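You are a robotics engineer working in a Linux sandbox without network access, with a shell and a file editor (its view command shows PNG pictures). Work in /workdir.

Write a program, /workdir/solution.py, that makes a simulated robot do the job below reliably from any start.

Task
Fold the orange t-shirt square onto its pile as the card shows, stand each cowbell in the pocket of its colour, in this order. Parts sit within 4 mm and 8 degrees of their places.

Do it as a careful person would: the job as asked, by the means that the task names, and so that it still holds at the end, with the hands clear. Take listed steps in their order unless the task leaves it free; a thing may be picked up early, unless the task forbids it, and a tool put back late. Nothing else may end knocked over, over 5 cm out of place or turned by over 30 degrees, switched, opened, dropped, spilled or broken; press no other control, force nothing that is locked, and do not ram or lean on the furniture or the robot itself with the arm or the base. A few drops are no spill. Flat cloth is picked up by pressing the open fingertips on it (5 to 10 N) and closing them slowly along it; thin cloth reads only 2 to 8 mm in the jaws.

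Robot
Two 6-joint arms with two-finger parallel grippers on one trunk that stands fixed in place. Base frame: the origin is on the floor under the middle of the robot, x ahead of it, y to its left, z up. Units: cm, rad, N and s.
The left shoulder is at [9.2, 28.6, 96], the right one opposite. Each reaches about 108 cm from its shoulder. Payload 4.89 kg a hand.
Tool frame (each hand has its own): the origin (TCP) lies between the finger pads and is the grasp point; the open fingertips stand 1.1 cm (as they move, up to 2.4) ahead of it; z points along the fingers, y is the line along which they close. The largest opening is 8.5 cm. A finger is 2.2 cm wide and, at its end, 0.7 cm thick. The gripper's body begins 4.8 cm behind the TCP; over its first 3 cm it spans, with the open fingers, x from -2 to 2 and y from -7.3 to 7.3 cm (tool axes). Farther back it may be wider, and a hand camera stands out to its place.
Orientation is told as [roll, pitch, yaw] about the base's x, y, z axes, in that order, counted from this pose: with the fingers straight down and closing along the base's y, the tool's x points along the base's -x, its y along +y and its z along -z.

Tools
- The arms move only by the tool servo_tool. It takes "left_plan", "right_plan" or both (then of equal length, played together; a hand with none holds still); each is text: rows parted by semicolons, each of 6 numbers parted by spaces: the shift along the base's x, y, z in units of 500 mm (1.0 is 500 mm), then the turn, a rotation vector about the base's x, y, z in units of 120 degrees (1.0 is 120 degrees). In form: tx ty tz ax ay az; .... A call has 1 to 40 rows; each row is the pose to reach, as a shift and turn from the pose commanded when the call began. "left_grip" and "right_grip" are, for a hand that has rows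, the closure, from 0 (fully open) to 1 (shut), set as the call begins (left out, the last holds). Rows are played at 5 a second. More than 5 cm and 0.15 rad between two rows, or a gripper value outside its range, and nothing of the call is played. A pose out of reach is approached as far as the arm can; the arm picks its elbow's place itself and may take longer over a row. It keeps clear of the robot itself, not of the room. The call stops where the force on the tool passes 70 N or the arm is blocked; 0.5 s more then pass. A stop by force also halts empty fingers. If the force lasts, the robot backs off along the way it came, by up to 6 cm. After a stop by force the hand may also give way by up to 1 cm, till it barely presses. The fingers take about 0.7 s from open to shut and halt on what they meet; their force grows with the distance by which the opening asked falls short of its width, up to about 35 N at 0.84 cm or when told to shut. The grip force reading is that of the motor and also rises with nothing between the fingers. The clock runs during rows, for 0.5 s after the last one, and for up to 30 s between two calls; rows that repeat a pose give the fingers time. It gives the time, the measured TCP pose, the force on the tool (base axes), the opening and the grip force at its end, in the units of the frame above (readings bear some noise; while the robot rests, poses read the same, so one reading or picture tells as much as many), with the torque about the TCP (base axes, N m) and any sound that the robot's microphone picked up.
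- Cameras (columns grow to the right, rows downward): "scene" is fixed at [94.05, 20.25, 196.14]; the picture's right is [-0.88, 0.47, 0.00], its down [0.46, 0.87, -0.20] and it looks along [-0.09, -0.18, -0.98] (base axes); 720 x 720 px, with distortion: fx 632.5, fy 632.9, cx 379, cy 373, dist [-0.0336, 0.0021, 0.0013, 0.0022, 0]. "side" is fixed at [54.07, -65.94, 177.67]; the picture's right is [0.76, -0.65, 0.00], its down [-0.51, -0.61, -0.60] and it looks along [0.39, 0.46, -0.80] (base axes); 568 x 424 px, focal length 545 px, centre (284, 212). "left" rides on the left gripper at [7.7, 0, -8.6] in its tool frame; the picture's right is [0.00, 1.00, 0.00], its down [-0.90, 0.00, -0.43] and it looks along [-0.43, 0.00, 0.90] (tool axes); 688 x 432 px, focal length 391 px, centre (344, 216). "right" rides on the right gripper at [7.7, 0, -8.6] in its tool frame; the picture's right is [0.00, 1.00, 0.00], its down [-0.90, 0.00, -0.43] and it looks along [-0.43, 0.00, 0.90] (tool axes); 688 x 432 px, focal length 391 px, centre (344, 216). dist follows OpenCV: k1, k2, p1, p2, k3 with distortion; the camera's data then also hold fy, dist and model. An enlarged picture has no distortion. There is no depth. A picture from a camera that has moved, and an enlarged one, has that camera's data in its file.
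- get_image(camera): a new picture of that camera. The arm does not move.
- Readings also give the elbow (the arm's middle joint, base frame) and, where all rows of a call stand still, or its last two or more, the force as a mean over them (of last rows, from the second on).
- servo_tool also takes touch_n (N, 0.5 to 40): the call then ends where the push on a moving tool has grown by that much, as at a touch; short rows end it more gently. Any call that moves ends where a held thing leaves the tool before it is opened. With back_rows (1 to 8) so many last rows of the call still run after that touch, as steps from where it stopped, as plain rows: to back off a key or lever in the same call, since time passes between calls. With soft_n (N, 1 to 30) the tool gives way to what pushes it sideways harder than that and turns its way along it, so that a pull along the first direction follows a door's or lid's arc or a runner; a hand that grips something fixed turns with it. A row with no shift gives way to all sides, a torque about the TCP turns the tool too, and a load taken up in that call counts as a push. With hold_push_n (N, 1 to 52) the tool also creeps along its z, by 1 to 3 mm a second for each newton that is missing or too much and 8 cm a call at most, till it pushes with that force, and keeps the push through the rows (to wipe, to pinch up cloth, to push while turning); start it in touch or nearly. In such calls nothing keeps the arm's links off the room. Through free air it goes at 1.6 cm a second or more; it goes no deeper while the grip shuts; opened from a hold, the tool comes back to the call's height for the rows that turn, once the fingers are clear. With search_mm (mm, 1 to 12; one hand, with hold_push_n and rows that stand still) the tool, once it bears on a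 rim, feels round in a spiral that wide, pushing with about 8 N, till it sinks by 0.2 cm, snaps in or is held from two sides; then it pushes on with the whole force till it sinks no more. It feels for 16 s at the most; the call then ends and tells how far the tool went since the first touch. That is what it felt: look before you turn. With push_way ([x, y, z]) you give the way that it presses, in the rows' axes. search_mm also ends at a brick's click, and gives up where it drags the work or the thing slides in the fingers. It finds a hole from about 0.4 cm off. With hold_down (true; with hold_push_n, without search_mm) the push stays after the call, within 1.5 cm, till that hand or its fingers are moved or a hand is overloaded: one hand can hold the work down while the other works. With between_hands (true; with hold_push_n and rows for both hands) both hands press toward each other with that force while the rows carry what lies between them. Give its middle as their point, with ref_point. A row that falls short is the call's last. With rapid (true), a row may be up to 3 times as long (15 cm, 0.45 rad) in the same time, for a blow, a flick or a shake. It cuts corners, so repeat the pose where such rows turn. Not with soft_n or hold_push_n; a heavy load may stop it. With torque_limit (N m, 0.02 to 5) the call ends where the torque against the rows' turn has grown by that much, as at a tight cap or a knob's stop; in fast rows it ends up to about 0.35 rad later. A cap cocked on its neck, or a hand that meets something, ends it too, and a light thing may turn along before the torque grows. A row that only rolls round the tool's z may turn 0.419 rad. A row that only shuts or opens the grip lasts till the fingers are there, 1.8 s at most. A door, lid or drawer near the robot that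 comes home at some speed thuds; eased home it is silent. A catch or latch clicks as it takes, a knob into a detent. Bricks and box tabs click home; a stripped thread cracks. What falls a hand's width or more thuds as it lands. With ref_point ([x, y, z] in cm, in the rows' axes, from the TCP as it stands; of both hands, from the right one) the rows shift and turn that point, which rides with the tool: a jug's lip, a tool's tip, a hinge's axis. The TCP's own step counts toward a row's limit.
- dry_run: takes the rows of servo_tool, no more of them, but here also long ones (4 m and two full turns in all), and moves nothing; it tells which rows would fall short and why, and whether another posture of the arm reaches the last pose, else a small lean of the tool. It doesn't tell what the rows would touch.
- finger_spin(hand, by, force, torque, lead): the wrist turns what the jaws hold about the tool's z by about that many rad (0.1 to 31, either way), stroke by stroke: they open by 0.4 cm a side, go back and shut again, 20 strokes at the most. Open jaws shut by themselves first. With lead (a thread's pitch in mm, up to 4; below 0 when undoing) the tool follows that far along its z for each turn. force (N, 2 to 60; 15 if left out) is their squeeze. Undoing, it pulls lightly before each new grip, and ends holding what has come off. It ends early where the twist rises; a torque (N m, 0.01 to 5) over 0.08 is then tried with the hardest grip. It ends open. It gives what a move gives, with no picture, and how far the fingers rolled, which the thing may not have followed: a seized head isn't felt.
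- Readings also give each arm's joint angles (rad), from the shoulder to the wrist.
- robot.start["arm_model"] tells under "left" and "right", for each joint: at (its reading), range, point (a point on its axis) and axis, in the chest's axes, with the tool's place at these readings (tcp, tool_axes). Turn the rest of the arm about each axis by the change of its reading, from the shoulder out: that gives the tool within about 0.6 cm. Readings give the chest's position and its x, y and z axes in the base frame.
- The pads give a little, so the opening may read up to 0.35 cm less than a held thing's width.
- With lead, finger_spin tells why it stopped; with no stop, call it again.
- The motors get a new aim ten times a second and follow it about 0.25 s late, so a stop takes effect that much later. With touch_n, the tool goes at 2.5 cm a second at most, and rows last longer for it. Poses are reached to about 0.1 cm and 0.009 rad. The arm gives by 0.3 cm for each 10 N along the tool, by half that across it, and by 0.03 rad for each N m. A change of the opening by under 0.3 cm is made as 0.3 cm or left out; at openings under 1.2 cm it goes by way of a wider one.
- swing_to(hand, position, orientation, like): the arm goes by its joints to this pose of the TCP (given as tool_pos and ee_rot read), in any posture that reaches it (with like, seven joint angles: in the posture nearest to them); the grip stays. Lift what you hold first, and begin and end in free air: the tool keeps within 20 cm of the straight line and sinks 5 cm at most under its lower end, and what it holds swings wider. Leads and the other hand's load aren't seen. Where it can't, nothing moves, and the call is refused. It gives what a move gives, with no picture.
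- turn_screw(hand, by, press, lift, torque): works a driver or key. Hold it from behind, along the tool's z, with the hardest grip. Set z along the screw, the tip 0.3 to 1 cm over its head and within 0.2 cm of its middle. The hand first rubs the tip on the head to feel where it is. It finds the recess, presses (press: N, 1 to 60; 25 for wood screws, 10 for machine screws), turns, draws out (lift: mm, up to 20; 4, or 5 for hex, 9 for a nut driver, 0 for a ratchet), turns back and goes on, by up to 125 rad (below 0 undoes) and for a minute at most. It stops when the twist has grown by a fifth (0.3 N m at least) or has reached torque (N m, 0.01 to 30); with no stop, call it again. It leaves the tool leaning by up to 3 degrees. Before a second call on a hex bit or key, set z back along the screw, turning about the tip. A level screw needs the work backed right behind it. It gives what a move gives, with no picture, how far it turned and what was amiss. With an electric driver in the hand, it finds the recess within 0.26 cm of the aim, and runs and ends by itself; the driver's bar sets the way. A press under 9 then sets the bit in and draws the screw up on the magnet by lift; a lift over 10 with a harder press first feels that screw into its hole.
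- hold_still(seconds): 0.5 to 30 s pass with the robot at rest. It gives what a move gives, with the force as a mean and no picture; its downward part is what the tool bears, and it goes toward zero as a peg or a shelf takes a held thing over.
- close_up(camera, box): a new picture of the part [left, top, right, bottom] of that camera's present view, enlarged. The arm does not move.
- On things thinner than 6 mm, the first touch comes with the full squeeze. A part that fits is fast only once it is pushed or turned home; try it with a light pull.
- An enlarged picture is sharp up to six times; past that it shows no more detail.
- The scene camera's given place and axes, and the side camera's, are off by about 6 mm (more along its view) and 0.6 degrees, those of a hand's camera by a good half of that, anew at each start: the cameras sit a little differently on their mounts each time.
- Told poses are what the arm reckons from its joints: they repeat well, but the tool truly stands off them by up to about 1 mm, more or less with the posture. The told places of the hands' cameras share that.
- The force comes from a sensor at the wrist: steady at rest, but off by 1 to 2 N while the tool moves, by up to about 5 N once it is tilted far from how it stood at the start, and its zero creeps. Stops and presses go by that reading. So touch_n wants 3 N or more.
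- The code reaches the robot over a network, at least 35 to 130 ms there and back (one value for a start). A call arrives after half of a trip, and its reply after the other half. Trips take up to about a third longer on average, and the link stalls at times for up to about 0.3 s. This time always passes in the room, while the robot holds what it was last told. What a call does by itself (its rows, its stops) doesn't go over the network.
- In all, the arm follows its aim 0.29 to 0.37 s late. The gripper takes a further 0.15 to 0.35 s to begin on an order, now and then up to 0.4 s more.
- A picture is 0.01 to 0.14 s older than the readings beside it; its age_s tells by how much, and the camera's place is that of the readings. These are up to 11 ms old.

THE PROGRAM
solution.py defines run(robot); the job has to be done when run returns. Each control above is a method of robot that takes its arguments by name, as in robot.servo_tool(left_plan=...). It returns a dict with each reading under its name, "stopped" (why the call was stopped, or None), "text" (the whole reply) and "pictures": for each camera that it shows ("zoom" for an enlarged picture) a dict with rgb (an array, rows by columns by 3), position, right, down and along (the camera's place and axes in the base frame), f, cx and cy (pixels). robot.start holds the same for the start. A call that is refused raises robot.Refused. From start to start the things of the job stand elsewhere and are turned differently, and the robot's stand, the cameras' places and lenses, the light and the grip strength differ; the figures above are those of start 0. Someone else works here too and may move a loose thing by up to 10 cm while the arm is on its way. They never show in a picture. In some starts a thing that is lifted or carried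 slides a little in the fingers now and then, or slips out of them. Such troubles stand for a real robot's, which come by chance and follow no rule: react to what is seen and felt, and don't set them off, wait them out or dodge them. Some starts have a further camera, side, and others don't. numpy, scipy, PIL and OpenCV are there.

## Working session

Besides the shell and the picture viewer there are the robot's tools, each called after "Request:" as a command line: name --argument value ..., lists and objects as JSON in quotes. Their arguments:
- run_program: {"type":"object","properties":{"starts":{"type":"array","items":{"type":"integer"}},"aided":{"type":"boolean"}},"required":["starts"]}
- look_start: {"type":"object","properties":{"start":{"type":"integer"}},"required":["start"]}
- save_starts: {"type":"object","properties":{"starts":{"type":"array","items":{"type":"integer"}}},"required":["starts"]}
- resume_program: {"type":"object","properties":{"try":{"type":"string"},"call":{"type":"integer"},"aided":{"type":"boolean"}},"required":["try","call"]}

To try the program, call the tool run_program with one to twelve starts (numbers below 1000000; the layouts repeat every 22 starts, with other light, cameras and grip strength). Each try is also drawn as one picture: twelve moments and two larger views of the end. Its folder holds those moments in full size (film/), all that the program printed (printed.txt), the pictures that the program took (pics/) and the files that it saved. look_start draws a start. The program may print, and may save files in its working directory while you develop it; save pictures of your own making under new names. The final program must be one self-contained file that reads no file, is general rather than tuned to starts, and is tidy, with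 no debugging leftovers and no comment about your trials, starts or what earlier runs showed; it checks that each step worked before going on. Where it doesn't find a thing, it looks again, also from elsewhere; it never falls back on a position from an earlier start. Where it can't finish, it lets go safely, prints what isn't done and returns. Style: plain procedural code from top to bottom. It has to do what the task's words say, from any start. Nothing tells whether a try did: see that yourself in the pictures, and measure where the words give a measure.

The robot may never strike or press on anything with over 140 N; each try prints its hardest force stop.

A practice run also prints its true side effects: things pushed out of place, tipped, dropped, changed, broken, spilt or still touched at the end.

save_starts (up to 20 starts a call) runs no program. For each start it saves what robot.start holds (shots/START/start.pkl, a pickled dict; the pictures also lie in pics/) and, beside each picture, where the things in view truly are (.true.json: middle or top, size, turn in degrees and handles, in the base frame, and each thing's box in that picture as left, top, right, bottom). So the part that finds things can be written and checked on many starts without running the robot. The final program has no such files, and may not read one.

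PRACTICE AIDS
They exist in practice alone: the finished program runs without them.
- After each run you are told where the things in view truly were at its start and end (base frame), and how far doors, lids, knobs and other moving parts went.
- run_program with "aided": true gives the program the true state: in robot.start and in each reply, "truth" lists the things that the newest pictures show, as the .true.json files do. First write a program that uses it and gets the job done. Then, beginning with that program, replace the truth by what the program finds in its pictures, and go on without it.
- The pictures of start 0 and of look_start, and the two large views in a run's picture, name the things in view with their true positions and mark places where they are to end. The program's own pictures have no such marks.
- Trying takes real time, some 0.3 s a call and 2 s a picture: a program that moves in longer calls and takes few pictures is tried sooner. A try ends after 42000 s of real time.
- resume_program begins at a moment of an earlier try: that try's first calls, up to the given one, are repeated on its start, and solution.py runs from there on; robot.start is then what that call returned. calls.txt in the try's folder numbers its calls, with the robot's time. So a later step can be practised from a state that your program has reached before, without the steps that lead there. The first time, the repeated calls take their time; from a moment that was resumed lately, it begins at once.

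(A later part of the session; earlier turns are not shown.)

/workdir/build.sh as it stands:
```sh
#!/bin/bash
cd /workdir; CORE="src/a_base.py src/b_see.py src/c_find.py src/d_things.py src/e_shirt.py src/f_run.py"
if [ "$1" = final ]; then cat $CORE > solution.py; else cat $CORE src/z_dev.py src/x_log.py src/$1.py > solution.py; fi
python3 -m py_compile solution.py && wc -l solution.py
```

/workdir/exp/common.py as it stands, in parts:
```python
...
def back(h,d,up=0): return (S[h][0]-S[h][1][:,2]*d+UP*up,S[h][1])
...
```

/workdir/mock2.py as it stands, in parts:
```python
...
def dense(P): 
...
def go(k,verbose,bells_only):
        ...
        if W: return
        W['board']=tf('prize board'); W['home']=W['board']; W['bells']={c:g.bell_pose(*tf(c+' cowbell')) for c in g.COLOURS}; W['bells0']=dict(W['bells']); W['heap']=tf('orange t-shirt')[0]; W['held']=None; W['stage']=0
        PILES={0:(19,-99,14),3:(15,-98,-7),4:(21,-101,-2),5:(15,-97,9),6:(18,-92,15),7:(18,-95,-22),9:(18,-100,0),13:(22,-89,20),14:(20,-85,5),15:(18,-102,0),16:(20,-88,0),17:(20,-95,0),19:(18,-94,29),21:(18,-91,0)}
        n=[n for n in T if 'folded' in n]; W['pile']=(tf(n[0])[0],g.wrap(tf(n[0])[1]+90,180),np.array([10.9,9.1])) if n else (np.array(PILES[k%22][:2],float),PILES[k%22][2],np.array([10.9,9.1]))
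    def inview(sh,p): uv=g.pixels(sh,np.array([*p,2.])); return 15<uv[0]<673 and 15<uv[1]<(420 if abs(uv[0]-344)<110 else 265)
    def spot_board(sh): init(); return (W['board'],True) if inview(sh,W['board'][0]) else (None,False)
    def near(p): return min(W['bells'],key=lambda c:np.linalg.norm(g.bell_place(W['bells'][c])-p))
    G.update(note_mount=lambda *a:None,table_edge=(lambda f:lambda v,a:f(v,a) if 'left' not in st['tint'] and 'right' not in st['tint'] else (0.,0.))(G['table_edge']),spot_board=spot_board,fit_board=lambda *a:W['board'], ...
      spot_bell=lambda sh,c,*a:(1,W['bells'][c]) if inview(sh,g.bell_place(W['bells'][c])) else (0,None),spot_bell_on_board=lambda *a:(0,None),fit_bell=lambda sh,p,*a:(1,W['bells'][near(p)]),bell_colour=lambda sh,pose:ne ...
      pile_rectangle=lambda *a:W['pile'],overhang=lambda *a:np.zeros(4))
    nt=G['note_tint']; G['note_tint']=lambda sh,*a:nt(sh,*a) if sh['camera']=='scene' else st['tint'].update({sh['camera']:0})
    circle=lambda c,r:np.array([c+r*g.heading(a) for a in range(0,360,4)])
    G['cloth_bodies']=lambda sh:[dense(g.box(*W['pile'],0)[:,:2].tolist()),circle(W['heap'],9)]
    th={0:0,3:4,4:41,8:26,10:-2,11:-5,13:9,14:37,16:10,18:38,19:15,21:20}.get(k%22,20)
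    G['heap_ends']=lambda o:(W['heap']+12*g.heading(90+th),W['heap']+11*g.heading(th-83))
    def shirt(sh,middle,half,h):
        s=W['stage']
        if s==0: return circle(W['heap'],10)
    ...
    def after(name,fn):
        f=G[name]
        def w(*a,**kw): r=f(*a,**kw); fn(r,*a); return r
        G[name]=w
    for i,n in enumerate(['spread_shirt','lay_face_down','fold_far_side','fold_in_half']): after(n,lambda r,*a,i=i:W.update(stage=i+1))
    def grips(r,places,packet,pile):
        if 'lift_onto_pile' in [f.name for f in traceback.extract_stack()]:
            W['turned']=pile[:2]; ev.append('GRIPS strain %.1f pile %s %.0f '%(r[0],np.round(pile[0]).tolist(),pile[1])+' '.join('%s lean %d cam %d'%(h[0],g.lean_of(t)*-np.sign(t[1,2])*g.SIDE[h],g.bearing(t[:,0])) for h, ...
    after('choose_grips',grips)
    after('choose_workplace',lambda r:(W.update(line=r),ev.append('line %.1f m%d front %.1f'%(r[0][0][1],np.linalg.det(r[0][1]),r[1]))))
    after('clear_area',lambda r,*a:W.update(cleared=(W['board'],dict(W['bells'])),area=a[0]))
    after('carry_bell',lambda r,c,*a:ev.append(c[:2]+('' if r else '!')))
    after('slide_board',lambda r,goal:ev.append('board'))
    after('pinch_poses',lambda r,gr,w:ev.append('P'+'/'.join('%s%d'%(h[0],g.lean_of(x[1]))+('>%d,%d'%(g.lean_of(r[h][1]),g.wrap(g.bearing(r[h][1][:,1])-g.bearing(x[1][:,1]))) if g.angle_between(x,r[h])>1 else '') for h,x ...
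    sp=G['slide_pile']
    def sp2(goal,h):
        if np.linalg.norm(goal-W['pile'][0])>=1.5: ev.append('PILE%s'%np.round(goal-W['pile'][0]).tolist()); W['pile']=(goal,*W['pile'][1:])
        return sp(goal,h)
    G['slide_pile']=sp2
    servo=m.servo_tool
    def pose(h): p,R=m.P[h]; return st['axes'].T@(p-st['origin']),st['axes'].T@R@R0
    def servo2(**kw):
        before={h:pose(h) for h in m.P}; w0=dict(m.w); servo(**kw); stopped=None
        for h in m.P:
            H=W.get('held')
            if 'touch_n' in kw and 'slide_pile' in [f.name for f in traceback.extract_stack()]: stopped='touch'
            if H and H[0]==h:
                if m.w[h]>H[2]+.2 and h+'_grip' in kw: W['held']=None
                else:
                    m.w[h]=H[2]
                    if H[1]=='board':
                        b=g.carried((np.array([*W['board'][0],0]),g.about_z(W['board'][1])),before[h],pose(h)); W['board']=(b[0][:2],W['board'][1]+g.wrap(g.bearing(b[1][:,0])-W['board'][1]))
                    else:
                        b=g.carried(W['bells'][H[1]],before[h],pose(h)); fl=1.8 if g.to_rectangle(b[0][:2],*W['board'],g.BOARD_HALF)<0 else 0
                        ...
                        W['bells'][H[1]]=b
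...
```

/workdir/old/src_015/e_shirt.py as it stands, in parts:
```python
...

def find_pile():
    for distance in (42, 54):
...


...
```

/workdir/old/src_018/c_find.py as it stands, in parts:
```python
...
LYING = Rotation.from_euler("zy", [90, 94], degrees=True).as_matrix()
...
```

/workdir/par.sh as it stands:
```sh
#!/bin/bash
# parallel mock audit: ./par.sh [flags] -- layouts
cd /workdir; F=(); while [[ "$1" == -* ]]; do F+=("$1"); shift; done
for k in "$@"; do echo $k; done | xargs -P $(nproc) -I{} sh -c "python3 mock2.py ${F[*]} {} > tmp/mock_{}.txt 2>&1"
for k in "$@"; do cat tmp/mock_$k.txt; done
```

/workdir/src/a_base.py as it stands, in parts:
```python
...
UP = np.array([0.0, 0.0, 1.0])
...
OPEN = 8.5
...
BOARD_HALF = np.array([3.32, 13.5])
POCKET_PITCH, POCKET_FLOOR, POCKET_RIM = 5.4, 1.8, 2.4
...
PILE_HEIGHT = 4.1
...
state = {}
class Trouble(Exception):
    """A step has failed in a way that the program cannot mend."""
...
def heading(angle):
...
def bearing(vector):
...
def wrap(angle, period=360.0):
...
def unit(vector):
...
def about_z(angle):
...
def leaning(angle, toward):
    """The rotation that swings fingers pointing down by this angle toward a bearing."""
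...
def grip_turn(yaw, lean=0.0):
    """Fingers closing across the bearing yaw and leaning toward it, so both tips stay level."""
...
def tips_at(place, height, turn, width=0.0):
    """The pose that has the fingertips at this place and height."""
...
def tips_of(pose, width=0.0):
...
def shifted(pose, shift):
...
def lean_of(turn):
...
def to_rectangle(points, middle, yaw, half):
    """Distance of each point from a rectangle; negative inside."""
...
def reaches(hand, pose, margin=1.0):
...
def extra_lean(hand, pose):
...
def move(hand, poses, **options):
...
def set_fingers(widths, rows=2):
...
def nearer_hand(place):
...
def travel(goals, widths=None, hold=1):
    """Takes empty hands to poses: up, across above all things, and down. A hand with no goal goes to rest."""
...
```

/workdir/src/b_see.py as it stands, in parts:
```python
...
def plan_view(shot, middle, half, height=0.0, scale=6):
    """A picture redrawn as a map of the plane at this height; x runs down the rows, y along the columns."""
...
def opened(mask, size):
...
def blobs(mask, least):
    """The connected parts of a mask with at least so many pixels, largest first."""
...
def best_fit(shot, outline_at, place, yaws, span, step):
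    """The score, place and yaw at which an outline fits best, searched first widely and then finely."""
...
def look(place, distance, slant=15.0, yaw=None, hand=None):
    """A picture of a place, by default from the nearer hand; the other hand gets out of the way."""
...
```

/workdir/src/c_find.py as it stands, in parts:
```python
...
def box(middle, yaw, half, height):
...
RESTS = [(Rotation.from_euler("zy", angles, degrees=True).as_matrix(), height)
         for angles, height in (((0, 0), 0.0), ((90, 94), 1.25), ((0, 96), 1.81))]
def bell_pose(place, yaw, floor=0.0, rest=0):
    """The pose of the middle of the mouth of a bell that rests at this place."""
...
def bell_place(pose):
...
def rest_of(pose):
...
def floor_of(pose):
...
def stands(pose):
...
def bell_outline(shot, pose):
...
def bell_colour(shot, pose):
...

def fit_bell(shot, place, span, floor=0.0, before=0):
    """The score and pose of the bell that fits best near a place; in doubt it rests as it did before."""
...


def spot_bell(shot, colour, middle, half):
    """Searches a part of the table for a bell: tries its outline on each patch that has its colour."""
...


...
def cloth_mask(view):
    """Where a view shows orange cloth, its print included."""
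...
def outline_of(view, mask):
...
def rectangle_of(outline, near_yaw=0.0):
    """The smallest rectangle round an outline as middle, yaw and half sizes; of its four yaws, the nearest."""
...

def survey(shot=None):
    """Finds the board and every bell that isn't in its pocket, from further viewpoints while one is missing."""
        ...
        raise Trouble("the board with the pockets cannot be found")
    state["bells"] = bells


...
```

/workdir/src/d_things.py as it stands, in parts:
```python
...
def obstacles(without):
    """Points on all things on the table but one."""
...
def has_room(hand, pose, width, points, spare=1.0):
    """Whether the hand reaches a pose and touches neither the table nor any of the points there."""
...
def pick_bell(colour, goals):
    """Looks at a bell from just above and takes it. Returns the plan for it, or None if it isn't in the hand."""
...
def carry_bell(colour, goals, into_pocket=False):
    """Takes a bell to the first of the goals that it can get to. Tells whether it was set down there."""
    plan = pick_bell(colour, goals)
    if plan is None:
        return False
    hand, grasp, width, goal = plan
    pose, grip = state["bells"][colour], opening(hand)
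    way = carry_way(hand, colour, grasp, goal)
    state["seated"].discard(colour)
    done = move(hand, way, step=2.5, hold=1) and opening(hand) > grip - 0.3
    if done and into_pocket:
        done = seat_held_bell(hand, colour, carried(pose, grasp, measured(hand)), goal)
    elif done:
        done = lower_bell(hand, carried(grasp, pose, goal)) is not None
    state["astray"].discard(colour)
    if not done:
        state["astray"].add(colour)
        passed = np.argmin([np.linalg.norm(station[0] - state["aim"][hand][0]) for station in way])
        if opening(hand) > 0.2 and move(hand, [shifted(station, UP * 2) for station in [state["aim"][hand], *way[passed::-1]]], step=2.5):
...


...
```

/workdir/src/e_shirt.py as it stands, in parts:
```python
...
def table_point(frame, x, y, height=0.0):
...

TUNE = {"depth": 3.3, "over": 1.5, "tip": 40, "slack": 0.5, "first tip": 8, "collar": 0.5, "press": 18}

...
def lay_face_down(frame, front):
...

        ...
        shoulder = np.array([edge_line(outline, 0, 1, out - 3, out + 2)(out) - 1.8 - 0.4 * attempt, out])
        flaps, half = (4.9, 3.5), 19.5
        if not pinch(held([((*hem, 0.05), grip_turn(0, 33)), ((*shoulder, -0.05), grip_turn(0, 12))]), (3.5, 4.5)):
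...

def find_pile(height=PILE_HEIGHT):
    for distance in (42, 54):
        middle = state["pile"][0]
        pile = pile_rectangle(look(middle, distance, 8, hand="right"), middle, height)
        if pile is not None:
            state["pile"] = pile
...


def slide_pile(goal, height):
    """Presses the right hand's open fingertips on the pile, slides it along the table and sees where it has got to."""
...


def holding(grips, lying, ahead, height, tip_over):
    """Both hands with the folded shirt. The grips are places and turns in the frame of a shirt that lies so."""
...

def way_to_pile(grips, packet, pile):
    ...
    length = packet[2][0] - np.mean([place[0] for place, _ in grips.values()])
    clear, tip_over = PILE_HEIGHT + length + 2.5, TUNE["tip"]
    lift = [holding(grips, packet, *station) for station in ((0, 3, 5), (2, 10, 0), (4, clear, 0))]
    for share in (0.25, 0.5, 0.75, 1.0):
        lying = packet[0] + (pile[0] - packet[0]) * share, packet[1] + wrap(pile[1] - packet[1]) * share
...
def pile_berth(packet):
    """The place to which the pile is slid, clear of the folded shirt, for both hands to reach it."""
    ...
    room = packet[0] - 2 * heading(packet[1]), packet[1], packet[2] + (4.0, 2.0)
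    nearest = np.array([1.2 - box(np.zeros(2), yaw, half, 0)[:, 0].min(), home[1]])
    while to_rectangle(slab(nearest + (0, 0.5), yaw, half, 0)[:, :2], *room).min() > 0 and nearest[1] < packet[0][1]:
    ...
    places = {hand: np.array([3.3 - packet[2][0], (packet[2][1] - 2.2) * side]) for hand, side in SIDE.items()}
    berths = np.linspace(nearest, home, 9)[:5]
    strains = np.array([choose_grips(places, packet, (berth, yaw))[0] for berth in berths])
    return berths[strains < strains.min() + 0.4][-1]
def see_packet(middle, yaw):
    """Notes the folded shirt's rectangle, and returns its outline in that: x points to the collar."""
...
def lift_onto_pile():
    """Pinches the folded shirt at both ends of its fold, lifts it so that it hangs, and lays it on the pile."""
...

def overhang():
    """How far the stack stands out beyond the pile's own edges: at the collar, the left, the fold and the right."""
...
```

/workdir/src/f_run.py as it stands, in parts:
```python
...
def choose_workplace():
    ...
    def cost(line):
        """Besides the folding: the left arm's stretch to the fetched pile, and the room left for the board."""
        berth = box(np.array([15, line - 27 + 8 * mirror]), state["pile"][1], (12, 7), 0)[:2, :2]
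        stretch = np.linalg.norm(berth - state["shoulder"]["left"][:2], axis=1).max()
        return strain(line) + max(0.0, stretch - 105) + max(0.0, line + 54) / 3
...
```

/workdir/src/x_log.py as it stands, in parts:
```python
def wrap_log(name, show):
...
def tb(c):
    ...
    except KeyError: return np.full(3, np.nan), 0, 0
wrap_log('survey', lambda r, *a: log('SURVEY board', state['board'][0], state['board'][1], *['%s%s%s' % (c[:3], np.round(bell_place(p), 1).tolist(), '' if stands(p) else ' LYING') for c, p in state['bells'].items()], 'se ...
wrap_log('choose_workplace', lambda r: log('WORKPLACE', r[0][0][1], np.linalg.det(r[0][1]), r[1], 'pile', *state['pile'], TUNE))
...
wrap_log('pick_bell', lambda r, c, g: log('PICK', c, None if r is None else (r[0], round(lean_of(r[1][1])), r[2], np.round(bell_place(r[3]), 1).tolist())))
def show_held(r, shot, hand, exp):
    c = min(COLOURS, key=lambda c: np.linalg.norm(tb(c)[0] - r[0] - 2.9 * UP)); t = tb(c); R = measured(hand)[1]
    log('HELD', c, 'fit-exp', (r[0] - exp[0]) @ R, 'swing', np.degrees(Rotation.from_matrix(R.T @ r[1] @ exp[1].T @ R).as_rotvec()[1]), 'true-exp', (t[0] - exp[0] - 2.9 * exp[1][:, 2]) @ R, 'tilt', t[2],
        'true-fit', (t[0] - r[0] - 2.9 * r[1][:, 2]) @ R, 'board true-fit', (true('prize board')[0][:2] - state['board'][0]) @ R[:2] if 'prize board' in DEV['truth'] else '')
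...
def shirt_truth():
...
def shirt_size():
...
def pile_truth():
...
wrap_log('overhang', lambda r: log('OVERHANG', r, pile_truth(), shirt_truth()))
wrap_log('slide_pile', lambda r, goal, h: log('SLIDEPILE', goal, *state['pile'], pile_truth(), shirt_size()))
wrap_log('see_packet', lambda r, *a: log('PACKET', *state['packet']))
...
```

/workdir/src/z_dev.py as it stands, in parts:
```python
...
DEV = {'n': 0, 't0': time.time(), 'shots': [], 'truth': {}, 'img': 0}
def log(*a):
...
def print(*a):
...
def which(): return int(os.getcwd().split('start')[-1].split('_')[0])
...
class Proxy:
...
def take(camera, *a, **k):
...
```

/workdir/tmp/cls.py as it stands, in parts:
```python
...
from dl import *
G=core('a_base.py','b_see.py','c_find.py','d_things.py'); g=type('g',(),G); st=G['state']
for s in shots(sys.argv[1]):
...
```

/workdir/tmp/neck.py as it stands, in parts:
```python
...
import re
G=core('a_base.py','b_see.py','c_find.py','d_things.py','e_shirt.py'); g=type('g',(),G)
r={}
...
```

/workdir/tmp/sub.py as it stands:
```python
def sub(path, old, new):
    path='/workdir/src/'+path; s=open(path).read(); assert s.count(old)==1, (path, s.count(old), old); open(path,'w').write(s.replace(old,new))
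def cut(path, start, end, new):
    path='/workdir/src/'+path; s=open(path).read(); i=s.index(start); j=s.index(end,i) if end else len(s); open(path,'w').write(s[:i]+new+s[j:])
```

```bash
cd /workdir && PYTHONPATH=tmp python3 - <<'E'
from sub import *
f='c_find.py'
cut(f,'def fit_bell','def spot_bell(','''def fit_resting(shot, place, span, floor, rest):
    score, place, yaw = best_fit(shot, lambda at, yaw: bell_outline(shot, bell_pose(at, yaw, floor, rest)),
                                 place, np.arange(0, 360 if rest else 180, 15.0), span, 0.2)
    return score, bell_pose(place, yaw, floor, rest)


def fit_bell(shot, place, span, floor=0.0, before=0):
    """The score and pose of the bell that fits best near a place; in doubt it rests as it did before."""
    fits = [fit_resting(shot, place, span, floor, rest) for rest in range(len(RESTS))]
    return max(fits, key=lambda fit: fit[0] * (1.0 if rest_of(fit[1]) == before else 0.85))


''')
sub(f,'''def survey(shot=None):''','''def examine_bell(colour, place):
    """The pose of a bell that has fallen. From one side a standing bell can look like a lying one, so two views have to agree."""
    outward = bearing(place - state["shoulder"][nearer_hand(place)][:2])
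    shots = [look(place, 30, 20, outward + turn) for turn in (-45, 45)]
    to_board = to_rectangle(place, *state["board"], BOARD_HALF)
    options = []
    for floor, rest in itertools.product([0.0] * int(to_board > -2) + [POCKET_RIM - 0.3] * int(to_board < 2), range(len(RESTS))):
        fits = [fit_resting(shot, place, 2.6, floor, rest) for shot in shots]
        scores = [score * (bell_colour(shot, pose) == colour) for shot, (score, pose) in zip(shots, fits)]
        options.append((sum(scores) - 0.15 * min(2.0, np.linalg.norm(fits[0][1][0] - fits[1][1][0])), fits[np.argmax(scores)][1]))
    return max(options, key=lambda option: option[0])[1]


def survey(shot=None):''')
sub(f,'''    state["bells"] = bells
''','''    state["bells"] = {colour: examine_bell(colour, bell_place(pose)) if colour in state["astray"] else pose for colour, pose in bells.items()}
''')
f='d_things.py'
sub(f,'''    plan = pick_bell(colour, goals)
    if plan is None:
        return False
''','''    state["seated"].discard(colour)
    state["astray"].add(colour)
    plan = pick_bell(colour, goals)
    if plan is None:
        return False
''')
sub(f,'''    state["seated"].discard(colour)
    done = move''','''    done = move''')
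sub(f,'''    state["astray"].discard(colour)
    if not done:
        state["astray"].add(colour)
''','''    if done:
        state["astray"].remove(colour)
    else:
''')
f='e_shirt.py'
cut(f,'def slide_pile','def holding','''def fetch_pile(goal):
    """Presses the right hand's open fingertips on the pile, slides it along the table and sees where it has got to."""
    for _ in range(3):
        middle = state["pile"][0]
        if np.linalg.norm(goal - middle) < 1.5:
            return
        outward = bearing(middle + goal - 2 * state["shoulder"]["right"][:2])
        places = [place - 2 * heading(outward) for place in (middle, goal)]
        turns = [grip_turn(outward, lean) for lean in range(0, 52, 3)]
        turn = next((turn for turn in turns if all(reaches("right", tips_at(place, PILE_HEIGHT, turn, OPEN)) for place in places)), None)
        if turn is None:
            raise Trouble("the pile is out of reach")
        travel({"right": tips_at(places[0], PILE_HEIGHT + 3, turn, OPEN)}, {"right": OPEN})
        if not move("right", [tips_at(places[0], PILE_HEIGHT - 1, turn, OPEN)], step=0.5, touch_n=7):
            here = state["aim"]["right"]
            slid = shifted(here, np.append(goal - middle + 0.4 * unit(goal - middle), 0))
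            move("right", [here] * 6 + [slid], step=1.8, hold=1, hold_push_n=18, push_way=[0, 0, -1])
            state["pile"] = goal, *state["pile"][1:]
        move("right", [shifted(state["aim"]["right"], UP * 8)], step=2)
        find_pile()
    if np.linalg.norm(goal - state["pile"][0]) > 4.0:
        raise Trouble("the pile does not slide to where it should")


def push_stroke(goal):
    """The right hand's poses for pushing the pile toward a goal, by the side that suits best, or None if none can be reached."""
    middle, yaw, half = state["pile"]
    way = goal - middle
    for side in sorted((0, 90, -90), key=lambda side: -way @ heading(yaw + side))[:2]:
        inward, (depth, breadth) = yaw + side, half[::-1] if side else half
        slant = np.clip(wrap(bearing(way) - inward), -28, 28)
        shift = way @ heading(inward + slant) * heading(inward + slant)
        aside = np.clip(depth * np.tan(np.radians(slant)), 6 - breadth, breadth - 6)
        contact = middle - (depth + 1.5) * heading(inward) - aside * heading(inward + 90)
        places = [contact - 4 * heading(inward), contact, contact + shift, contact + shift - 3 * heading(inward)]
        for lean, swing in itertools.product((38, 45), (0, 5)):
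            turn = leaning(swing, bearing(contact - state["shoulder"]["right"][:2])) @ grip_turn(inward, lean)
            poses = [tips_at(place, 1.0 + 0.08 * swing, turn, OPEN) for place in places]
            if way @ heading(inward) > 1.0 and all(reaches("right", pose, 0.8) for pose in poses):
                return poses
    return None


def push_pile_back(goal):
    """Pushes the pile by the side of its lowest shirt, so that the loose one on top rides along undisturbed."""
    for _ in range(4):
        poses = push_stroke(goal)
        if poses is None or np.linalg.norm(goal - state["pile"][0]) < 2.2:
            break
        travel({"right": shifted(poses[0], UP * 3)}, {"right": OPEN})
        move("right", poses, step=1.3)
        state["pile"] = state["pile"][0] + (poses[2][0] - poses[1][0])[:2], *state["pile"][1:]
        state["pile"] = rectangle_of(stack_outline(), state["pile"][1])[0], *state["pile"][1:]
    if np.linalg.norm(goal - state["pile"][0]) > 4.5:
        print("Not done: the pile is not back in its place.")


''')
sub(f,'''def find_pile(height=PILE_HEIGHT):''','''def find_pile():''')
sub(f,'''hand="right"), middle, height)
        if pile''','''hand="right"), middle, PILE_HEIGHT)
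        if pile''')
sub(f,'''    berths = np.linspace(nearest, home, 9)[:5]
''','''    berths = np.linspace(nearest, home, 9)
''')
cut(f,'def overhang',None,'''def stack_outline():
    """The outline of the pile with the shirt on it."""
    middle = state["pile"][0]
    for distance in (42, 54):
        view = plan_view(look(middle, distance, 8, hand="right"), middle, 30, PILE_HEIGHT + 0.5, 5)
        parts = blobs(opened(cloth_mask(view), 7), 200 * 25)
        if parts:
            return outline_of(view, parts[0])
    raise Trouble("the pile cannot be found")


def overhang():
    """How far the shirt stands out beyond the pile's own edges: at the collar, the left, the fold and the right."""
    middle, yaw, half = state["pile"]
    local = (stack_outline() - middle) @ about_z(yaw)[:2, :2]
    return np.concatenate([local.max(0) - half, -local.min(0) - half])


def put_on_pile(frame):
    """Fetches the pile to where both hands reach it, lays the folded shirt on it and pushes it back."""
    see_packet(table_point(frame, 12, 10)[:2], bearing(frame[1][:, 1]))
    find_pile()
    home = state["pile"][0]
    fetch_pile(pile_berth(state["packet"]))
    lift_onto_pile()
    out = overhang().max()
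    push_pile_back(home)
    if out > 2.5:
        print("Not done well: the shirt stands out over its pile by %.1f cm." % out)
''')
sub(f,'TUNE = {"depth": 3.3, "over": 1.5, "tip": 40, "slack": 0.5, "first tip": 8, "collar": 0.5, "press": 18}','TUNE = {"depth": 3.3, "over": 3.5, "tip": 40, "slack": 1.7, "first tip": 10, "collar": -0.5, "flap": 0.8, "side": 0.4}')
sub(f,"flaps, half = (4.9, 3.5), 19.5",'flaps, half = np.array([4.9, 3.5]) + TUNE["flap"], 19.5')
sub('x_log.py',"wrap_log('slide_pile', lambda r, goal, h: log('SLIDEPILE', goal, *state['pile'], pile_truth(), shirt_size()))","""wrap_log('fetch_pile', lambda r, goal: log('FETCHED', goal, *state['pile'], pile_truth()))
wrap_log('push_pile_back', lambda r, goal: log('PUSHED', goal, *state['pile'], pile_truth(), shirt_truth()))
wrap_log('stack_outline', lambda r: log('STACK', *rectangle_of(r, state['pile'][1]), pile_truth()))
wrap_log('examine_bell', lambda r, c, p: log('EXAMINED', c, bell_place(r), 'rest', rest_of(r), 'floor', floor_of(r), 'true', *tb(c)))
wrap_log('free_bell', lambda r, c, *a: log('FREE', c, r))""")
sub('x_log.py',"def show_held(r, shot, hand, exp):\n","def show_held(r, shot, hand, exp):\n    if r is None: return log('HELD none')\n")
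sub('x_log.py',"'' if stands(p) else ' LYING'","'' if stands(p) else ' LYING%d' % rest_of(p)")
E
python3 - <<'E'
s=open('/workdir/mock2.py').read()
a=s.index("    sp=G['slide_pile']"); b=s.index("    servo=m.servo_tool")
s=s[:a]+'''    sp=G['fetch_pile']
    def sp2(goal):
        if np.linalg.norm(goal-W['pile'][0])>=1.5: ev.append('PILE%s'%np.round(goal-W['pile'][0]).tolist()); W['pile']=(goal,*W['pile'][1:])
        return sp(goal)
    G['fetch_pile']=sp2
    G['stack_outline']=lambda:(G['look'](st['pile'][0],42,8,hand='right'),dense(g.box(*st['pile'],0)[:,:2].tolist()))[1]
    after('push_stroke',lambda r,goal:np.linalg.norm(goal-st['pile'][0])>2.2 and ev.append('PUSH none %s'%np.round(goal-st['pile'][0],1) if r is None else 'PUSH%s l%d'%(np.round(r[2][0]-r[1][0])[:2].tolist(),g.lean_of(r[0][1]))))
'''+s[b:]
s=s.replace("'slide_pile' in","'fetch_pile' in").replace(",overhang=lambda *a:np.zeros(4))",")")
open('/workdir/mock2.py','w').write(s)
E
./par.sh $(seq 0 21) 2>&1 | sed 's/line.*Pl38\/r10>7,0//; s/line.*Pr38\/l10>7,0//' | cut -c1-260
```

```text
== 0 sim 371 s, 322 calls, cpu 11:  PILE[-4.0, 16.0] GRIPS strain 0.9 pile [15.0, -82.0] 14 l lean 36 cam 90 r lean 0 cam 90 Pl37/r9 PUSH[4.0, -16.0] l38 board go si re gr bl 
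== 1 sim 406 s, 346 calls, cpu 12:  PILE[-4.0, 16.0] GRIPS strain 0.9 pile [15.0, -75.0] -8 l lean 23 cam 90 r lean 12 cam 90 Pl25/r15 PUSH[4.0, -17.0] l37 board go si re gr bl 
== 2 sim 382 s, 322 calls, cpu 13:  PILE[-3.0, 27.0] GRIPS strain 0.9 pile [13.0, -67.0] -1 l lean 36 cam 90 r lean 0 cam 90 Pl37/r9 PUSH[3.0, -27.0] l38 board go si re gr bl 
== 3 sim 452 s, 364 calls, cpu 15:  PILE[-2.0, 30.0] GRIPS strain 1.6 pile [13.0, -68.0] -7 l lean 36 cam -90 r lean 0 cam -90 Pl37/r9 PUSH[2.0, -30.0] l37 board go si re gr bl 
== 4 sim 379 s, 322 calls, cpu 13:  PILE[-9.0, 32.0] GRIPS strain 7.0 pile [12.0, -69.0] -2 l lean 36 cam 90 r lean 0 cam 90 Pl37/r9 PUSH[9.0, -32.0] l37 board go si re gr bl 
== 5 sim 299 s, 260 calls, cpu 8: line -58.3 m1 front 2.6 re si Pl15/r15 Pl32/r12 Pl0/r0 Pl10>7,0/r38 GRIPS strain 0.6 pile [15.0, -97.0] 9 l lean 23 cam 90 r lean 0 cam -90 Pl25/r9 go si re gr bl 
== 6 sim 341 s, 300 calls, cpu 12: line -52.4 m1 front 2.6 bl re board Pl15/r15 Pl32/r12 Pl0/r0 Pl10/r38>44,0 GRIPS strain 0.9 pile [18.0, -92.0] 15 l lean 36 cam 90 r lean 0 cam 90 Pl37/r9 board go si re gr bl 
== 7 sim 369 s, 322 calls, cpu 12:  PILE[-3.0, 24.0] GRIPS strain 2.8 pile [15.0, -71.0] -22 l lean 36 cam 90 r lean 0 cam 90 Pl37/r9 PUSH[3.0, -24.0] l37 board go si re gr bl 
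== 8 sim 372 s, 320 calls, cpu 9:  PILE[-6.0, 22.0] GRIPS strain 1.3 pile [15.0, -66.0] -32 l lean 12 cam 90 r lean 12 cam 90 Pl15/r15 PUSH[11.0, -19.0] l37 PUSH none [-5.1 -2.9] PRINT Not done: the pile is not back in its place. board go si re gr bl 
== 9 sim 424 s, 366 calls, cpu 12:  PILE[-6.0, 30.0] GRIPS strain 3.2 pile [12.0, -70.0] 0 l lean 36 cam 90 r lean 0 cam 90 Pl37/r9 PUSH[6.0, -31.0] l37 board go si re gr bl 
== 10 sim 449 s, 368 calls, cpu 13:  PILE[-4.0, 28.0] GRIPS strain 2.6 pile [15.0, -61.0] -24 l lean 23 cam 90 r lean 12 cam 90 Pl25/r15 PUSH[2.0, -28.0] l37 board go si re gr bl 
== 11 sim 387 s, 322 calls, cpu 12:  PILE[-2.0, 28.0] GRIPS strain 0.9 pile [14.0, -75.0] -9 l lean 23 cam 90 r lean 12 cam 90 Pl25/r15 PUSH[2.0, -28.0] l38 board go si re gr bl 
== 12 sim 401 s, 327 calls, cpu 10:  PILE[-7.0, 32.0] GRIPS strain 2.3 pile [15.0, -62.0] -22 l lean 36 cam 90 r lean 0 cam 90 Pl37/r9 PUSH[4.0, -32.0] l37 PUSH[3.0, 0.0] l37 board go si re gr bl 
== 13 sim 460 s, 385 calls, cpu 14:  PILE[-7.0, 12.0] GRIPS strain 8.8 pile [15.0, -78.0] 20 l lean 36 cam 90 r lean 0 cam 90 Pl37/r9 PUSH[7.0, -12.0] l37 board go si re gr bl 
      139 move_through:261<draw_cloth:1355<spread_shirt:1464<w:40 ['left trunk 32']
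== 14 sim 161 s, 150 calls, cpu 6: line -47.0 m-1 front 1.8 go gr si re bl board PRINT Stopped, because the shirt lies out of reach. Not done: folding the shirt onto its pile; putting the board back; standing the cowbells in their pockets. 
== 15 sim 345 s, 300 calls, cpu 9:  PILE[-4.0, 24.0] GRIPS strain 0.9 pile [14.0, -78.0] 0 l lean 23 cam 90 r lean 12 cam 90 Pl25/r15 PUSH[4.0, -24.0] l37 board go si re gr bl 
== 16 sim 176 s, 159 calls, cpu 8: line -29.4 m-1 front 1.8 bl go gr si re board PRINT Stopped, because the shirt lies out of reach. Not done: folding the shirt onto its pile; putting the board back; standing the cowbells in their pockets. 
== 17 sim 507 s, 417 calls, cpu 15:  PILE[-8.0, 28.0] GRIPS strain 1.7 pile [12.0, -68.0] 0 l lean 23 cam 90 r lean 0 cam -90 Pl25/r9 PUSH[8.0, -28.0] l40 board go si re gr bl 
== 18 sim 377 s, 322 calls, cpu 12:  PILE[-6.0, 24.0] GRIPS strain 0.9 pile [13.0, -69.0] 0 l lean 23 cam 90 r lean 12 cam 90 Pl25/r15 PUSH[6.0, -24.0] l37 board go si re gr bl 
== 19 sim 402 s, 340 calls, cpu 9:  PILE[-2.0, 27.0] GRIPS strain 3.4 pile [16.0, -67.0] 29 l lean 36 cam 90 r lean 0 cam 90 Pl37/r9 PUSH[2.0, -27.0] l37 board go si re gr bl 
== 20 sim 433 s, 362 calls, cpu 13:  PILE[-8.0, 23.0] GRIPS strain 0.9 pile [14.0, -66.0] -6 l lean 36 cam 90 r lean 0 cam 90 Pl37/r9 PUSH[8.0, -23.0] l37 board go si re gr bl 
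== 21 sim 392 s, 322 calls, cpu 14:  PILE[-5.0, 21.0] GRIPS strain 0.9 pile [13.0, -70.0] 0 l lean 23 cam 90 r lean 12 cam 90 Pl25/r15 PUSH[5.0, -21.0] l37 board go si re gr bl 
```

```bash
cd /workdir && PYTHONPATH=tmp python3 - <<'E'
from sub import *
f='e_shirt.py'
sub(f,"for side in sorted((0, 90, -90), key=lambda side: -way @ heading(yaw + side))[:2]:","for side in sorted((0, 90, -90), key=lambda side: abs(wrap(bearing(way) - yaw - side)) + 30 * (side == 0))[:2]:")
sub(f,"nearest = np.array([1.2 - box(","nearest = np.array([-1.5 - box(")
sub(f,'''    clear, tip_over = PILE_HEIGHT + length + 2.5, TUNE["tip"]
''','''    clear, tip_over = PILE_HEIGHT + length + 2.5, TUNE["tip"]
    pile = pile[0] - TUNE["side"] * heading(pile[1] + 90), pile[1]
''')
E
cat > src/x_full.py <<'E'

VAR = {1650: {'pat': 6}, 1652: {'pat': 12}, 1657: {'pat': 6}, 1660: {'pat': 12}, 1662: {'over': 2.5}, 1651: {'flap': 0.4}, 1658: {'collar': -1.0}}
def peek(place, yaw, hand=None, distance=36, slant=58):
    DEV['tag'] = 'peek'
    try: look(place, distance, slant, yaw, hand)
    except Trouble: log('peek failed')
    DEV['tag'] = None
def after(name, fn):
    f = globals()[name]
    def wrapped(*a): r = f(*a); fn(r, *a); return r
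    globals()[name] = wrapped
def snap(*cams):
    DEV['tag'] = 'snap'
    for c in cams:
        if c in state['robot'].start['pictures']: take(c)
    DEV['tag'] = None
def in_(name): return name in [f.name for f in traceback.extract_stack()]
def pat(r):
    if not TUNE.get('pat'): return
    middle, yaw, half = state['pile']
    for k, across in enumerate((-2.4, 2.4)):
        place = middle + about_z(yaw)[:2, :2] @ (2.4 - half[0], across); turn = grip_turn(yaw)
        if k == 0: travel({'right': tips_at(place, 11, turn, OPEN)}, {'right': OPEN})
        else: move('right', [tips_at(place, 10, turn, OPEN)])
        move('right', [tips_at(place, 4.0, turn, OPEN)], step=0.5, touch_n=TUNE['pat'])
        move('right', [tips_at(place, 10, turn, OPEN)], step=2)
after('overhang', pat)
after('draw_cloth', lambda r, *a: in_('lift_onto_pile') and snap('scene', 'side'))
after('put_on_pile', lambda r, frame: peek(state['pile'][0], None, 'right', 34, 50))
move_core = move; DEV['carries'] = 0
def move(hand, poses, **k):
    if sys._getframe(1).f_code.co_name == 'carry_bell' and k.get('hold') == 1 and in_('seat_bells') and not in_('set_aside') and TUNE.get('drops', 1):
        DEV['carries'] += 1
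        if DEV['carries'] in (2, 5):
            rng = np.random.default_rng(which() + DEV['carries']); kind = (which() // 2 + DEV['carries']) % 4
            cut = poses[:max(1, len(poses) - (0, 1, 4, 4)[kind])]; last = cut[-1]
            tip = tips_of(last); lean = (0, 25, 40, 40)[kind]; toward = bearing(last[1][:, kind % 2]) + 180 * rng.integers(2)
            end = tips_at(tip[:2] + rng.normal(0, 0.5, 2), tip[2] + (0.5, 1.5, 1.5, 1.5)[kind], leaning(lean, toward) @ last[1])
            if kind and not has_room(hand, end, 4.0, obstacles(min(state['bells'], key=lambda c: np.linalg.norm(bell_place(state['bells'][c]) - poses[0][0][:2]))), 0.0): end = shifted(end, UP * 3)
            move_core(hand, cut + [shifted(last, UP * 2), end], **k); set_fingers({hand: 4.0}, 4); set_fingers({hand: 0.0}, 4); log('DROPTEST', kind, tips_of(end))
            return False
    return move_core(hand, poses, **k)
run_core = run
def run(robot):
    TUNE.update(VAR.get(which(), {}))
    try: run_core(Proxy(robot))
    except Exception: log(traceback.format_exc())
    log('END', pile_truth(), shirt_truth())
E
cat > tmp/ext.py <<'E'
E
python3 - <<'E'
s=open('/workdir/mock2.py').read()
s=s.replace("    after('choose_grips',grips)\n","""    after('choose_grips',grips)
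    after('draw_cloth',lambda r,stations,*a:'lift_onto_pile' in [f.name for f in traceback.extract_stack()] and ev.append('X'+'/'.join('%d'%max(g.extra_lean(h,x[h]) for x in stations) for h in g.HANDS)))
""")
s=s.replace("def w(*a,**kw): r=f(*a,**kw); fn(r,*a); return r","def w(*a,**kw): r=f(*a,**kw); fn(r,*a); return r")
s=s.replace("held_bell=lambda sh,h,e:e,","held_bell=lambda sh,h,e:e,fit_resting=lambda sh,p,*a:(1,W['bells'][near(p)]),")
open('/workdir/mock2.py','w').write(s)
E
./par.sh $(seq 0 21) 2>&1 | sed 's/line.*Pl38\/r10>7,0//; s/line.*Pr38\/l10>7,0//' | cut -c1-230
```

```text
== 0 sim 371 s, 322 calls, cpu 10:  PILE[-6.0, 16.0] GRIPS strain 0.9 pile [13.0, -82.0] 14 l lean 36 cam 90 r lean 0 cam 90 Pl37/r9 X0/0 X0/0 PUSH[6.0, -16.0] l38 board go si re gr bl 
== 1 sim 401 s, 344 calls, cpu 11:  PILE[-5.0, 14.0] GRIPS strain 0.9 pile [14.0, -78.0] -8 l lean 36 cam 90 r lean 0 cam 90 Pl37/r9 X0/0 X0/0 PUSH[5.0, -14.0] l37 board go si re gr bl 
== 2 sim 386 s, 322 calls, cpu 12:  PILE[-4.0, 23.0] GRIPS strain 0.9 pile [11.0, -71.0] -1 l lean 36 cam 90 r lean 0 cam 90 Pl37/r9 X0/0 X0/0 PUSH[4.0, -23.0] l38 board go si re gr bl 
== 3 sim 453 s, 364 calls, cpu 10:  PILE[-5.0, 30.0] GRIPS strain 1.6 pile [10.0, -68.0] -7 l lean 36 cam -90 r lean 0 cam -90 Pl37/r9 X2/0 X0/0 PUSH[5.0, -30.0] l37 board go si re gr bl 
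== 4 sim 379 s, 322 calls, cpu 8:  PILE[-11.0, 32.0] GRIPS strain 4.2 pile [10.0, -68.0] -2 l lean 36 cam 90 r lean -9 cam 90 Pl37/r14 X0/0 X0/0 PUSH[11.0, -32.0] l37 board go si re gr bl 
== 5 sim 300 s, 260 calls, cpu 6: line -58.3 m1 front 2.6 si re Pl15/r15 Pl32/r12 Pl0/r0 Pl10>7,0/r38 GRIPS strain 0.6 pile [15.0, -97.0] 9 l lean 23 cam 90 r lean 0 cam -90 Pl25/r9 X0/0 X0/0 go si re gr bl 
== 6 sim 342 s, 300 calls, cpu 8: line -52.4 m1 front 2.6 re bl board Pl15/r15 Pl32/r12 Pl0/r0 Pl10/r38>44,0 GRIPS strain 0.9 pile [18.0, -92.0] 15 l lean 36 cam 90 r lean 0 cam 90 Pl37/r9 X0/0 X0/0 board go si re gr bl 
== 7 sim 380 s, 331 calls, cpu 8:  PILE[-6.0, 24.0] GRIPS strain 0.9 pile [12.0, -71.0] -22 l lean 36 cam 90 r lean 0 cam 90 Pl37/r9 X0/0 X0/0 PUSH[3.0, -24.0] l37 PUSH[3.0, 0.0] l37 board go si re gr bl 
== 8 sim 389 s, 329 calls, cpu 9:  PILE[-9.0, 22.0] GRIPS strain 0.6 pile [13.0, -66.0] -32 l lean 12 cam 90 r lean 12 cam 90 Pl15/r15 X0/0 X0/0 PUSH[-1.0, -21.0] l37 PUSH[10.0, -1.0] l37 board go si re gr bl 
== 9 sim 422 s, 366 calls, cpu 9:  PILE[-9.0, 30.0] GRIPS strain 3.2 pile [9.0, -70.0] 0 l lean 36 cam 90 r lean 0 cam 90 Pl37/r9 X0/4 X0/0 PUSH[9.0, -31.0] l37 board go si re gr bl 
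== 10 sim 458 s, 375 calls, cpu 11:  PILE[-6.0, 28.0] GRIPS strain 0.9 pile [12.0, -61.0] -24 l lean 23 cam 90 r lean 12 cam 90 Pl25/r15 X0/0 X0/0 PUSH[2.0, -28.0] l37 PUSH[4.0, 0.0] l37 board go si re gr bl 
== 11 sim 385 s, 322 calls, cpu 8:  PILE[-4.0, 24.0] GRIPS strain 0.9 pile [12.0, -79.0] -9 l lean 36 cam 90 r lean 0 cam 90 Pl37/r9 X0/0 X0/0 PUSH[4.0, -24.0] l38 board go si re gr bl 
== 12 sim 402 s, 327 calls, cpu 8:  PILE[-9.0, 32.0] GRIPS strain 0.9 pile [12.0, -62.0] -22 l lean 23 cam 90 r lean 12 cam 90 Pl25/r15 X0/0 X0/0 PUSH[4.0, -32.0] l37 PUSH[6.0, 1.0] l37 board go si re gr bl 
== 13 sim 466 s, 394 calls, cpu 10:  PILE[-10.0, 12.0] GRIPS strain 9.7 pile [12.0, -78.0] 20 l lean 36 cam 90 r lean 0 cam 90 Pl37/r9 X0/0 X28/0 PUSH[10.0, -12.0] l37 board go si re gr bl 
      136 move_through:261<draw_cloth:1355<w:40<spread_shirt:1464 ['left trunk 32']
== 14 sim 169 s, 159 calls, cpu 5: line -47.0 m-1 front 1.8 re bl go si gr board PRINT Stopped, because the shirt lies out of reach. Not done: folding the shirt onto its pile; putting the board back; standing the cowbells in their
== 15 sim 345 s, 300 calls, cpu 8:  PILE[-6.0, 24.0] GRIPS strain 0.9 pile [12.0, -78.0] 0 l lean 23 cam 90 r lean 12 cam 90 Pl25/r15 X0/0 X0/0 PUSH[6.0, -24.0] l37 board go si re gr bl 
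== 16 sim 175 s, 159 calls, cpu 6: line -29.4 m-1 front 1.8 re gr go bl si board PRINT Stopped, because the shirt lies out of reach. Not done: folding the shirt onto its pile; putting the board back; standing the cowbells in their
== 17 sim 496 s, 403 calls, cpu 11:  PILE[-11.0, 28.0] GRIPS strain 1.8 pile [9.0, -68.0] 0 l lean 23 cam 90 r lean 0 cam -90 Pl25/r9 X2/0 X2/0 PUSH[11.0, -28.0] l37 board go si re gr bl 
== 18 sim 375 s, 322 calls, cpu 8:  PILE[-7.0, 21.0] GRIPS strain 0.9 pile [12.0, -72.0] 0 l lean 36 cam 90 r lean 0 cam 90 Pl37/r9 X0/0 X0/0 PUSH[7.0, -21.0] l37 board go si re gr bl 
== 19 sim 402 s, 340 calls, cpu 9:  PILE[-5.0, 27.0] GRIPS strain 3.1 pile [13.0, -67.0] 29 l lean 36 cam 90 r lean 0 cam 90 Pl37/r9 X0/4 X0/0 PUSH[5.0, -27.0] l37 board go si re gr bl 
== 20 sim 433 s, 364 calls, cpu 10:  PILE[-11.0, 23.0] GRIPS strain 0.9 pile [12.0, -66.0] -6 l lean 36 cam 90 r lean 0 cam 90 Pl37/r9 X0/0 X0/0 PUSH[10.0, -23.0] l37 board go si re gr bl 
== 21 sim 391 s, 322 calls, cpu 9:  PILE[-6.0, 18.0] GRIPS strain 0.9 pile [12.0, -73.0] 0 l lean 36 cam 90 r lean 0 cam 90 Pl37/r9 X0/0 X0/0 PUSH[6.0, -18.0] l37 board go si re gr bl 
```

```bash
cd /workdir && PYTHONPATH=tmp python3 - <<'E'
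from sub import *
sub('f_run.py','''        berth = box(np.array([15, line - 27 + 8 * mirror]), state["pile"][1], (12, 7), 0)[:2, :2]
''','''        berth = box(np.array([13, line - 27 + 8 * mirror]), state["pile"][1], (12, 7), 0)[:2, :2]
        berth[1] -= 9 * heading(state["pile"][1])
''')
E
./par.sh $(seq 0 21) 2>&1 | sed 's/ front.*Pl38\/r10>7,0//; s/GRIPS//' | cut -c1-230
```

```text
== 0 sim 371 s, 322 calls, cpu 8: line -59.5 m1 PILE[-6.0, 16.0]  strain 0.9 pile [13.0, -82.0] 14 l lean 36 cam 90 r lean 0 cam 90 Pl37/r9 X0/0 X0/0 PUSH[6.0, -16.0] l38 board go si re gr bl 
== 1 sim 401 s, 344 calls, cpu 13: line -52.8 m1 PILE[-5.0, 14.0]  strain 0.9 pile [14.0, -78.0] -8 l lean 36 cam 90 r lean 0 cam 90 Pl37/r9 X0/0 X0/0 PUSH[5.0, -14.0] l37 board go si re gr bl 
== 2 sim 380 s, 320 calls, cpu 8: line -50.4 m1 PILE[-5.0, 24.0]  strain 0.9 pile [10.0, -69.0] -1 l lean 36 cam 90 r lean 0 cam 90 Pl37/r9 X0/0 X0/0 PUSH[5.0, -25.0] l38 board go si re gr bl 
== 3 sim 461 s, 382 calls, cpu 13: line -34.1 m-1 front 2.6 go si bl re board Pl15/r15>27,-30 Pr32/l12 Pr0/l0 Pr38/l10>7,0 PILE[-5.0, 30.0]  strain 1.6 pile [10.0, -68.0] -7 l lean 36 cam -90 r lean 0 cam -90 Pl37/r9 X2/0 X0/0 PUS
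== 4 sim 377 s, 322 calls, cpu 8: line -53.0 m1 PILE[-11.0, 32.0]  strain 4.2 pile [10.0, -68.0] -2 l lean 36 cam 90 r lean -9 cam 90 Pl37/r14 X0/0 X0/0 PUSH[11.0, -32.0] l37 board go si re gr bl 
== 5 sim 299 s, 260 calls, cpu 7: line -58.3 m1 front 2.6 re si Pl15/r15 Pl32/r12 Pl0/r0 Pl10>7,0/r38  strain 0.6 pile [15.0, -97.0] 9 l lean 23 cam 90 r lean 0 cam -90 Pl25/r9 X0/0 X0/0 go si re gr bl 
== 6 sim 342 s, 300 calls, cpu 8: line -52.4 m1 front 2.6 re bl board Pl15/r15 Pl32/r12 Pl0/r0 Pl10/r38>44,0  strain 0.9 pile [18.0, -92.0] 15 l lean 36 cam 90 r lean 0 cam 90 Pl37/r9 X0/0 X0/0 board go si re gr bl 
== 7 sim 381 s, 331 calls, cpu 11: line -54.0 m1 PILE[-6.0, 22.0]  strain 1.6 pile [12.0, -72.0] -22 l lean 36 cam 90 r lean 0 cam 90 Pl37/r9 X2/0 X0/0 PUSH[2.0, -23.0] l37 PUSH[4.0, 0.0] l37 board go si re gr bl 
== 8 sim 389 s, 329 calls, cpu 11: line -46.3 m1 PILE[-9.0, 22.0]  strain 0.6 pile [13.0, -66.0] -32 l lean 12 cam 90 r lean 12 cam 90 Pl15/r15 X0/0 X0/0 PUSH[-1.0, -21.0] l37 PUSH[10.0, -1.0] l37 board go si re gr bl 
== 9 sim 419 s, 366 calls, cpu 10: line -53.9 m1 PILE[-9.0, 30.0]  strain 3.2 pile [9.0, -70.0] 0 l lean 36 cam 90 r lean 0 cam 90 Pl37/r9 X0/4 X0/0 PUSH[9.0, -31.0] l37 board go si re gr bl 
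== 10 sim 436 s, 353 calls, cpu 12: line -43.8 m1 PILE[-6.0, 26.0]  strain 2.0 pile [12.0, -63.0] -24 l lean 36 cam 90 r lean 0 cam 90 Pl37/r9 X2/0 X2/0 PUSH[2.0, -26.0] l37 PUSH[4.0, 0.0] l37 board go si re gr bl 
== 11 sim 385 s, 322 calls, cpu 10: line -53.9 m1 PILE[-4.0, 24.0]  strain 0.9 pile [12.0, -79.0] -9 l lean 36 cam 90 r lean 0 cam 90 Pl37/r9 X0/0 X0/0 PUSH[4.0, -24.0] l38 board go si re gr bl 
== 12 sim 402 s, 327 calls, cpu 9: line -45.5 m1 PILE[-9.0, 30.0]  strain 1.7 pile [12.0, -64.0] -22 l lean 36 cam 90 r lean 0 cam 90 Pl37/r9 X2/0 X0/0 PUSH[3.0, -30.0] l37 PUSH[6.0, 1.0] l37 board go si re gr bl 
== 13 sim 483 s, 410 calls, cpu 15: line -36.7 m-1 front 2.6 go bl gr re si board Pl15/r15>10,0 Pr32/l12 Pr0/l0 Pr38/l10>7,0 PILE[-10.0, 16.0]  strain 5.3 pile [12.0, -73.0] 20 l lean 36 cam 90 r lean 0 cam 90 Pl37/r9 X0/0 X12/0 P
      164 move_through:261<draw_cloth:1355<w:40<spread_shirt:1464 ['left trunk 29']
      181 move_through:261<draw_cloth:1355<w:40<lay_face_down:1505 ['left trunk 33']
== 14 sim 165 s, 153 calls, cpu 7: line -47.0 m-1 front 1.8 gr si re bl go board PRINT Stopped, because the shirt lies out of reach. Not done: folding the shirt onto its pile; putting the board back; standing the cowbells in their
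== 15 sim 345 s, 300 calls, cpu 7: line -54.4 m1 PILE[-6.0, 24.0]  strain 0.9 pile [12.0, -78.0] 0 l lean 23 cam 90 r lean 12 cam 90 Pl25/r15 X0/0 X0/0 PUSH[6.0, -24.0] l37 board go si re gr bl 
== 16 sim 176 s, 159 calls, cpu 6: line -29.4 m-1 front 1.8 gr bl si re go board PRINT Stopped, because the shirt lies out of reach. Not done: folding the shirt onto its pile; putting the board back; standing the cowbells in their
== 17 sim 480 s, 386 calls, cpu 14: line -33.9 m-1 front 2.6 go si bl gr re board Pl15>27,0/r15>17,0 Pr32/l12 Pr0>12,0/l0 Pr38/l10>7,0 PILE[-11.0, 28.0]  strain 1.8 pile [9.0, -68.0] 0 l lean 23 cam 90 r lean 0 cam -90 Pl25/r9 X2/
== 18 sim 374 s, 322 calls, cpu 8: line -51.2 m1 front 2.6 re gr board Pl15/r15 Pl32/r12 Pl0/r0 Pl38>44,0/r10 PILE[-8.0, 23.0]  strain 0.9 pile [11.0, -70.0] 0 l lean 23 cam 90 r lean 12 cam 90 Pl25/r15 X0/0 X0/0 PUSH[8.0, -23.0] 
== 19 sim 402 s, 340 calls, cpu 13: line -43.8 m1 PILE[-5.0, 27.0]  strain 3.1 pile [13.0, -67.0] 29 l lean 36 cam 90 r lean 0 cam 90 Pl37/r9 X0/4 X0/0 PUSH[5.0, -27.0] l37 board go si re gr bl 
== 20 sim 383 s, 322 calls, cpu 12: line -49.5 m1 PILE[-11.0, 21.0]  strain 0.9 pile [12.0, -69.0] -6 l lean 36 cam 90 r lean 0 cam 90 Pl37/r9 X0/0 X0/0 PUSH[9.0, -21.0] l37 board go si re gr bl 
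== 21 sim 390 s, 322 calls, cpu 9: line -51.4 m1 PILE[-6.0, 18.0]  strain 0.9 pile [12.0, -73.0] 0 l lean 36 cam 90 r lean 0 cam 90 Pl37/r9 X0/0 X0/0 PUSH[6.0, -18.0] l37 board go si re gr bl 
```

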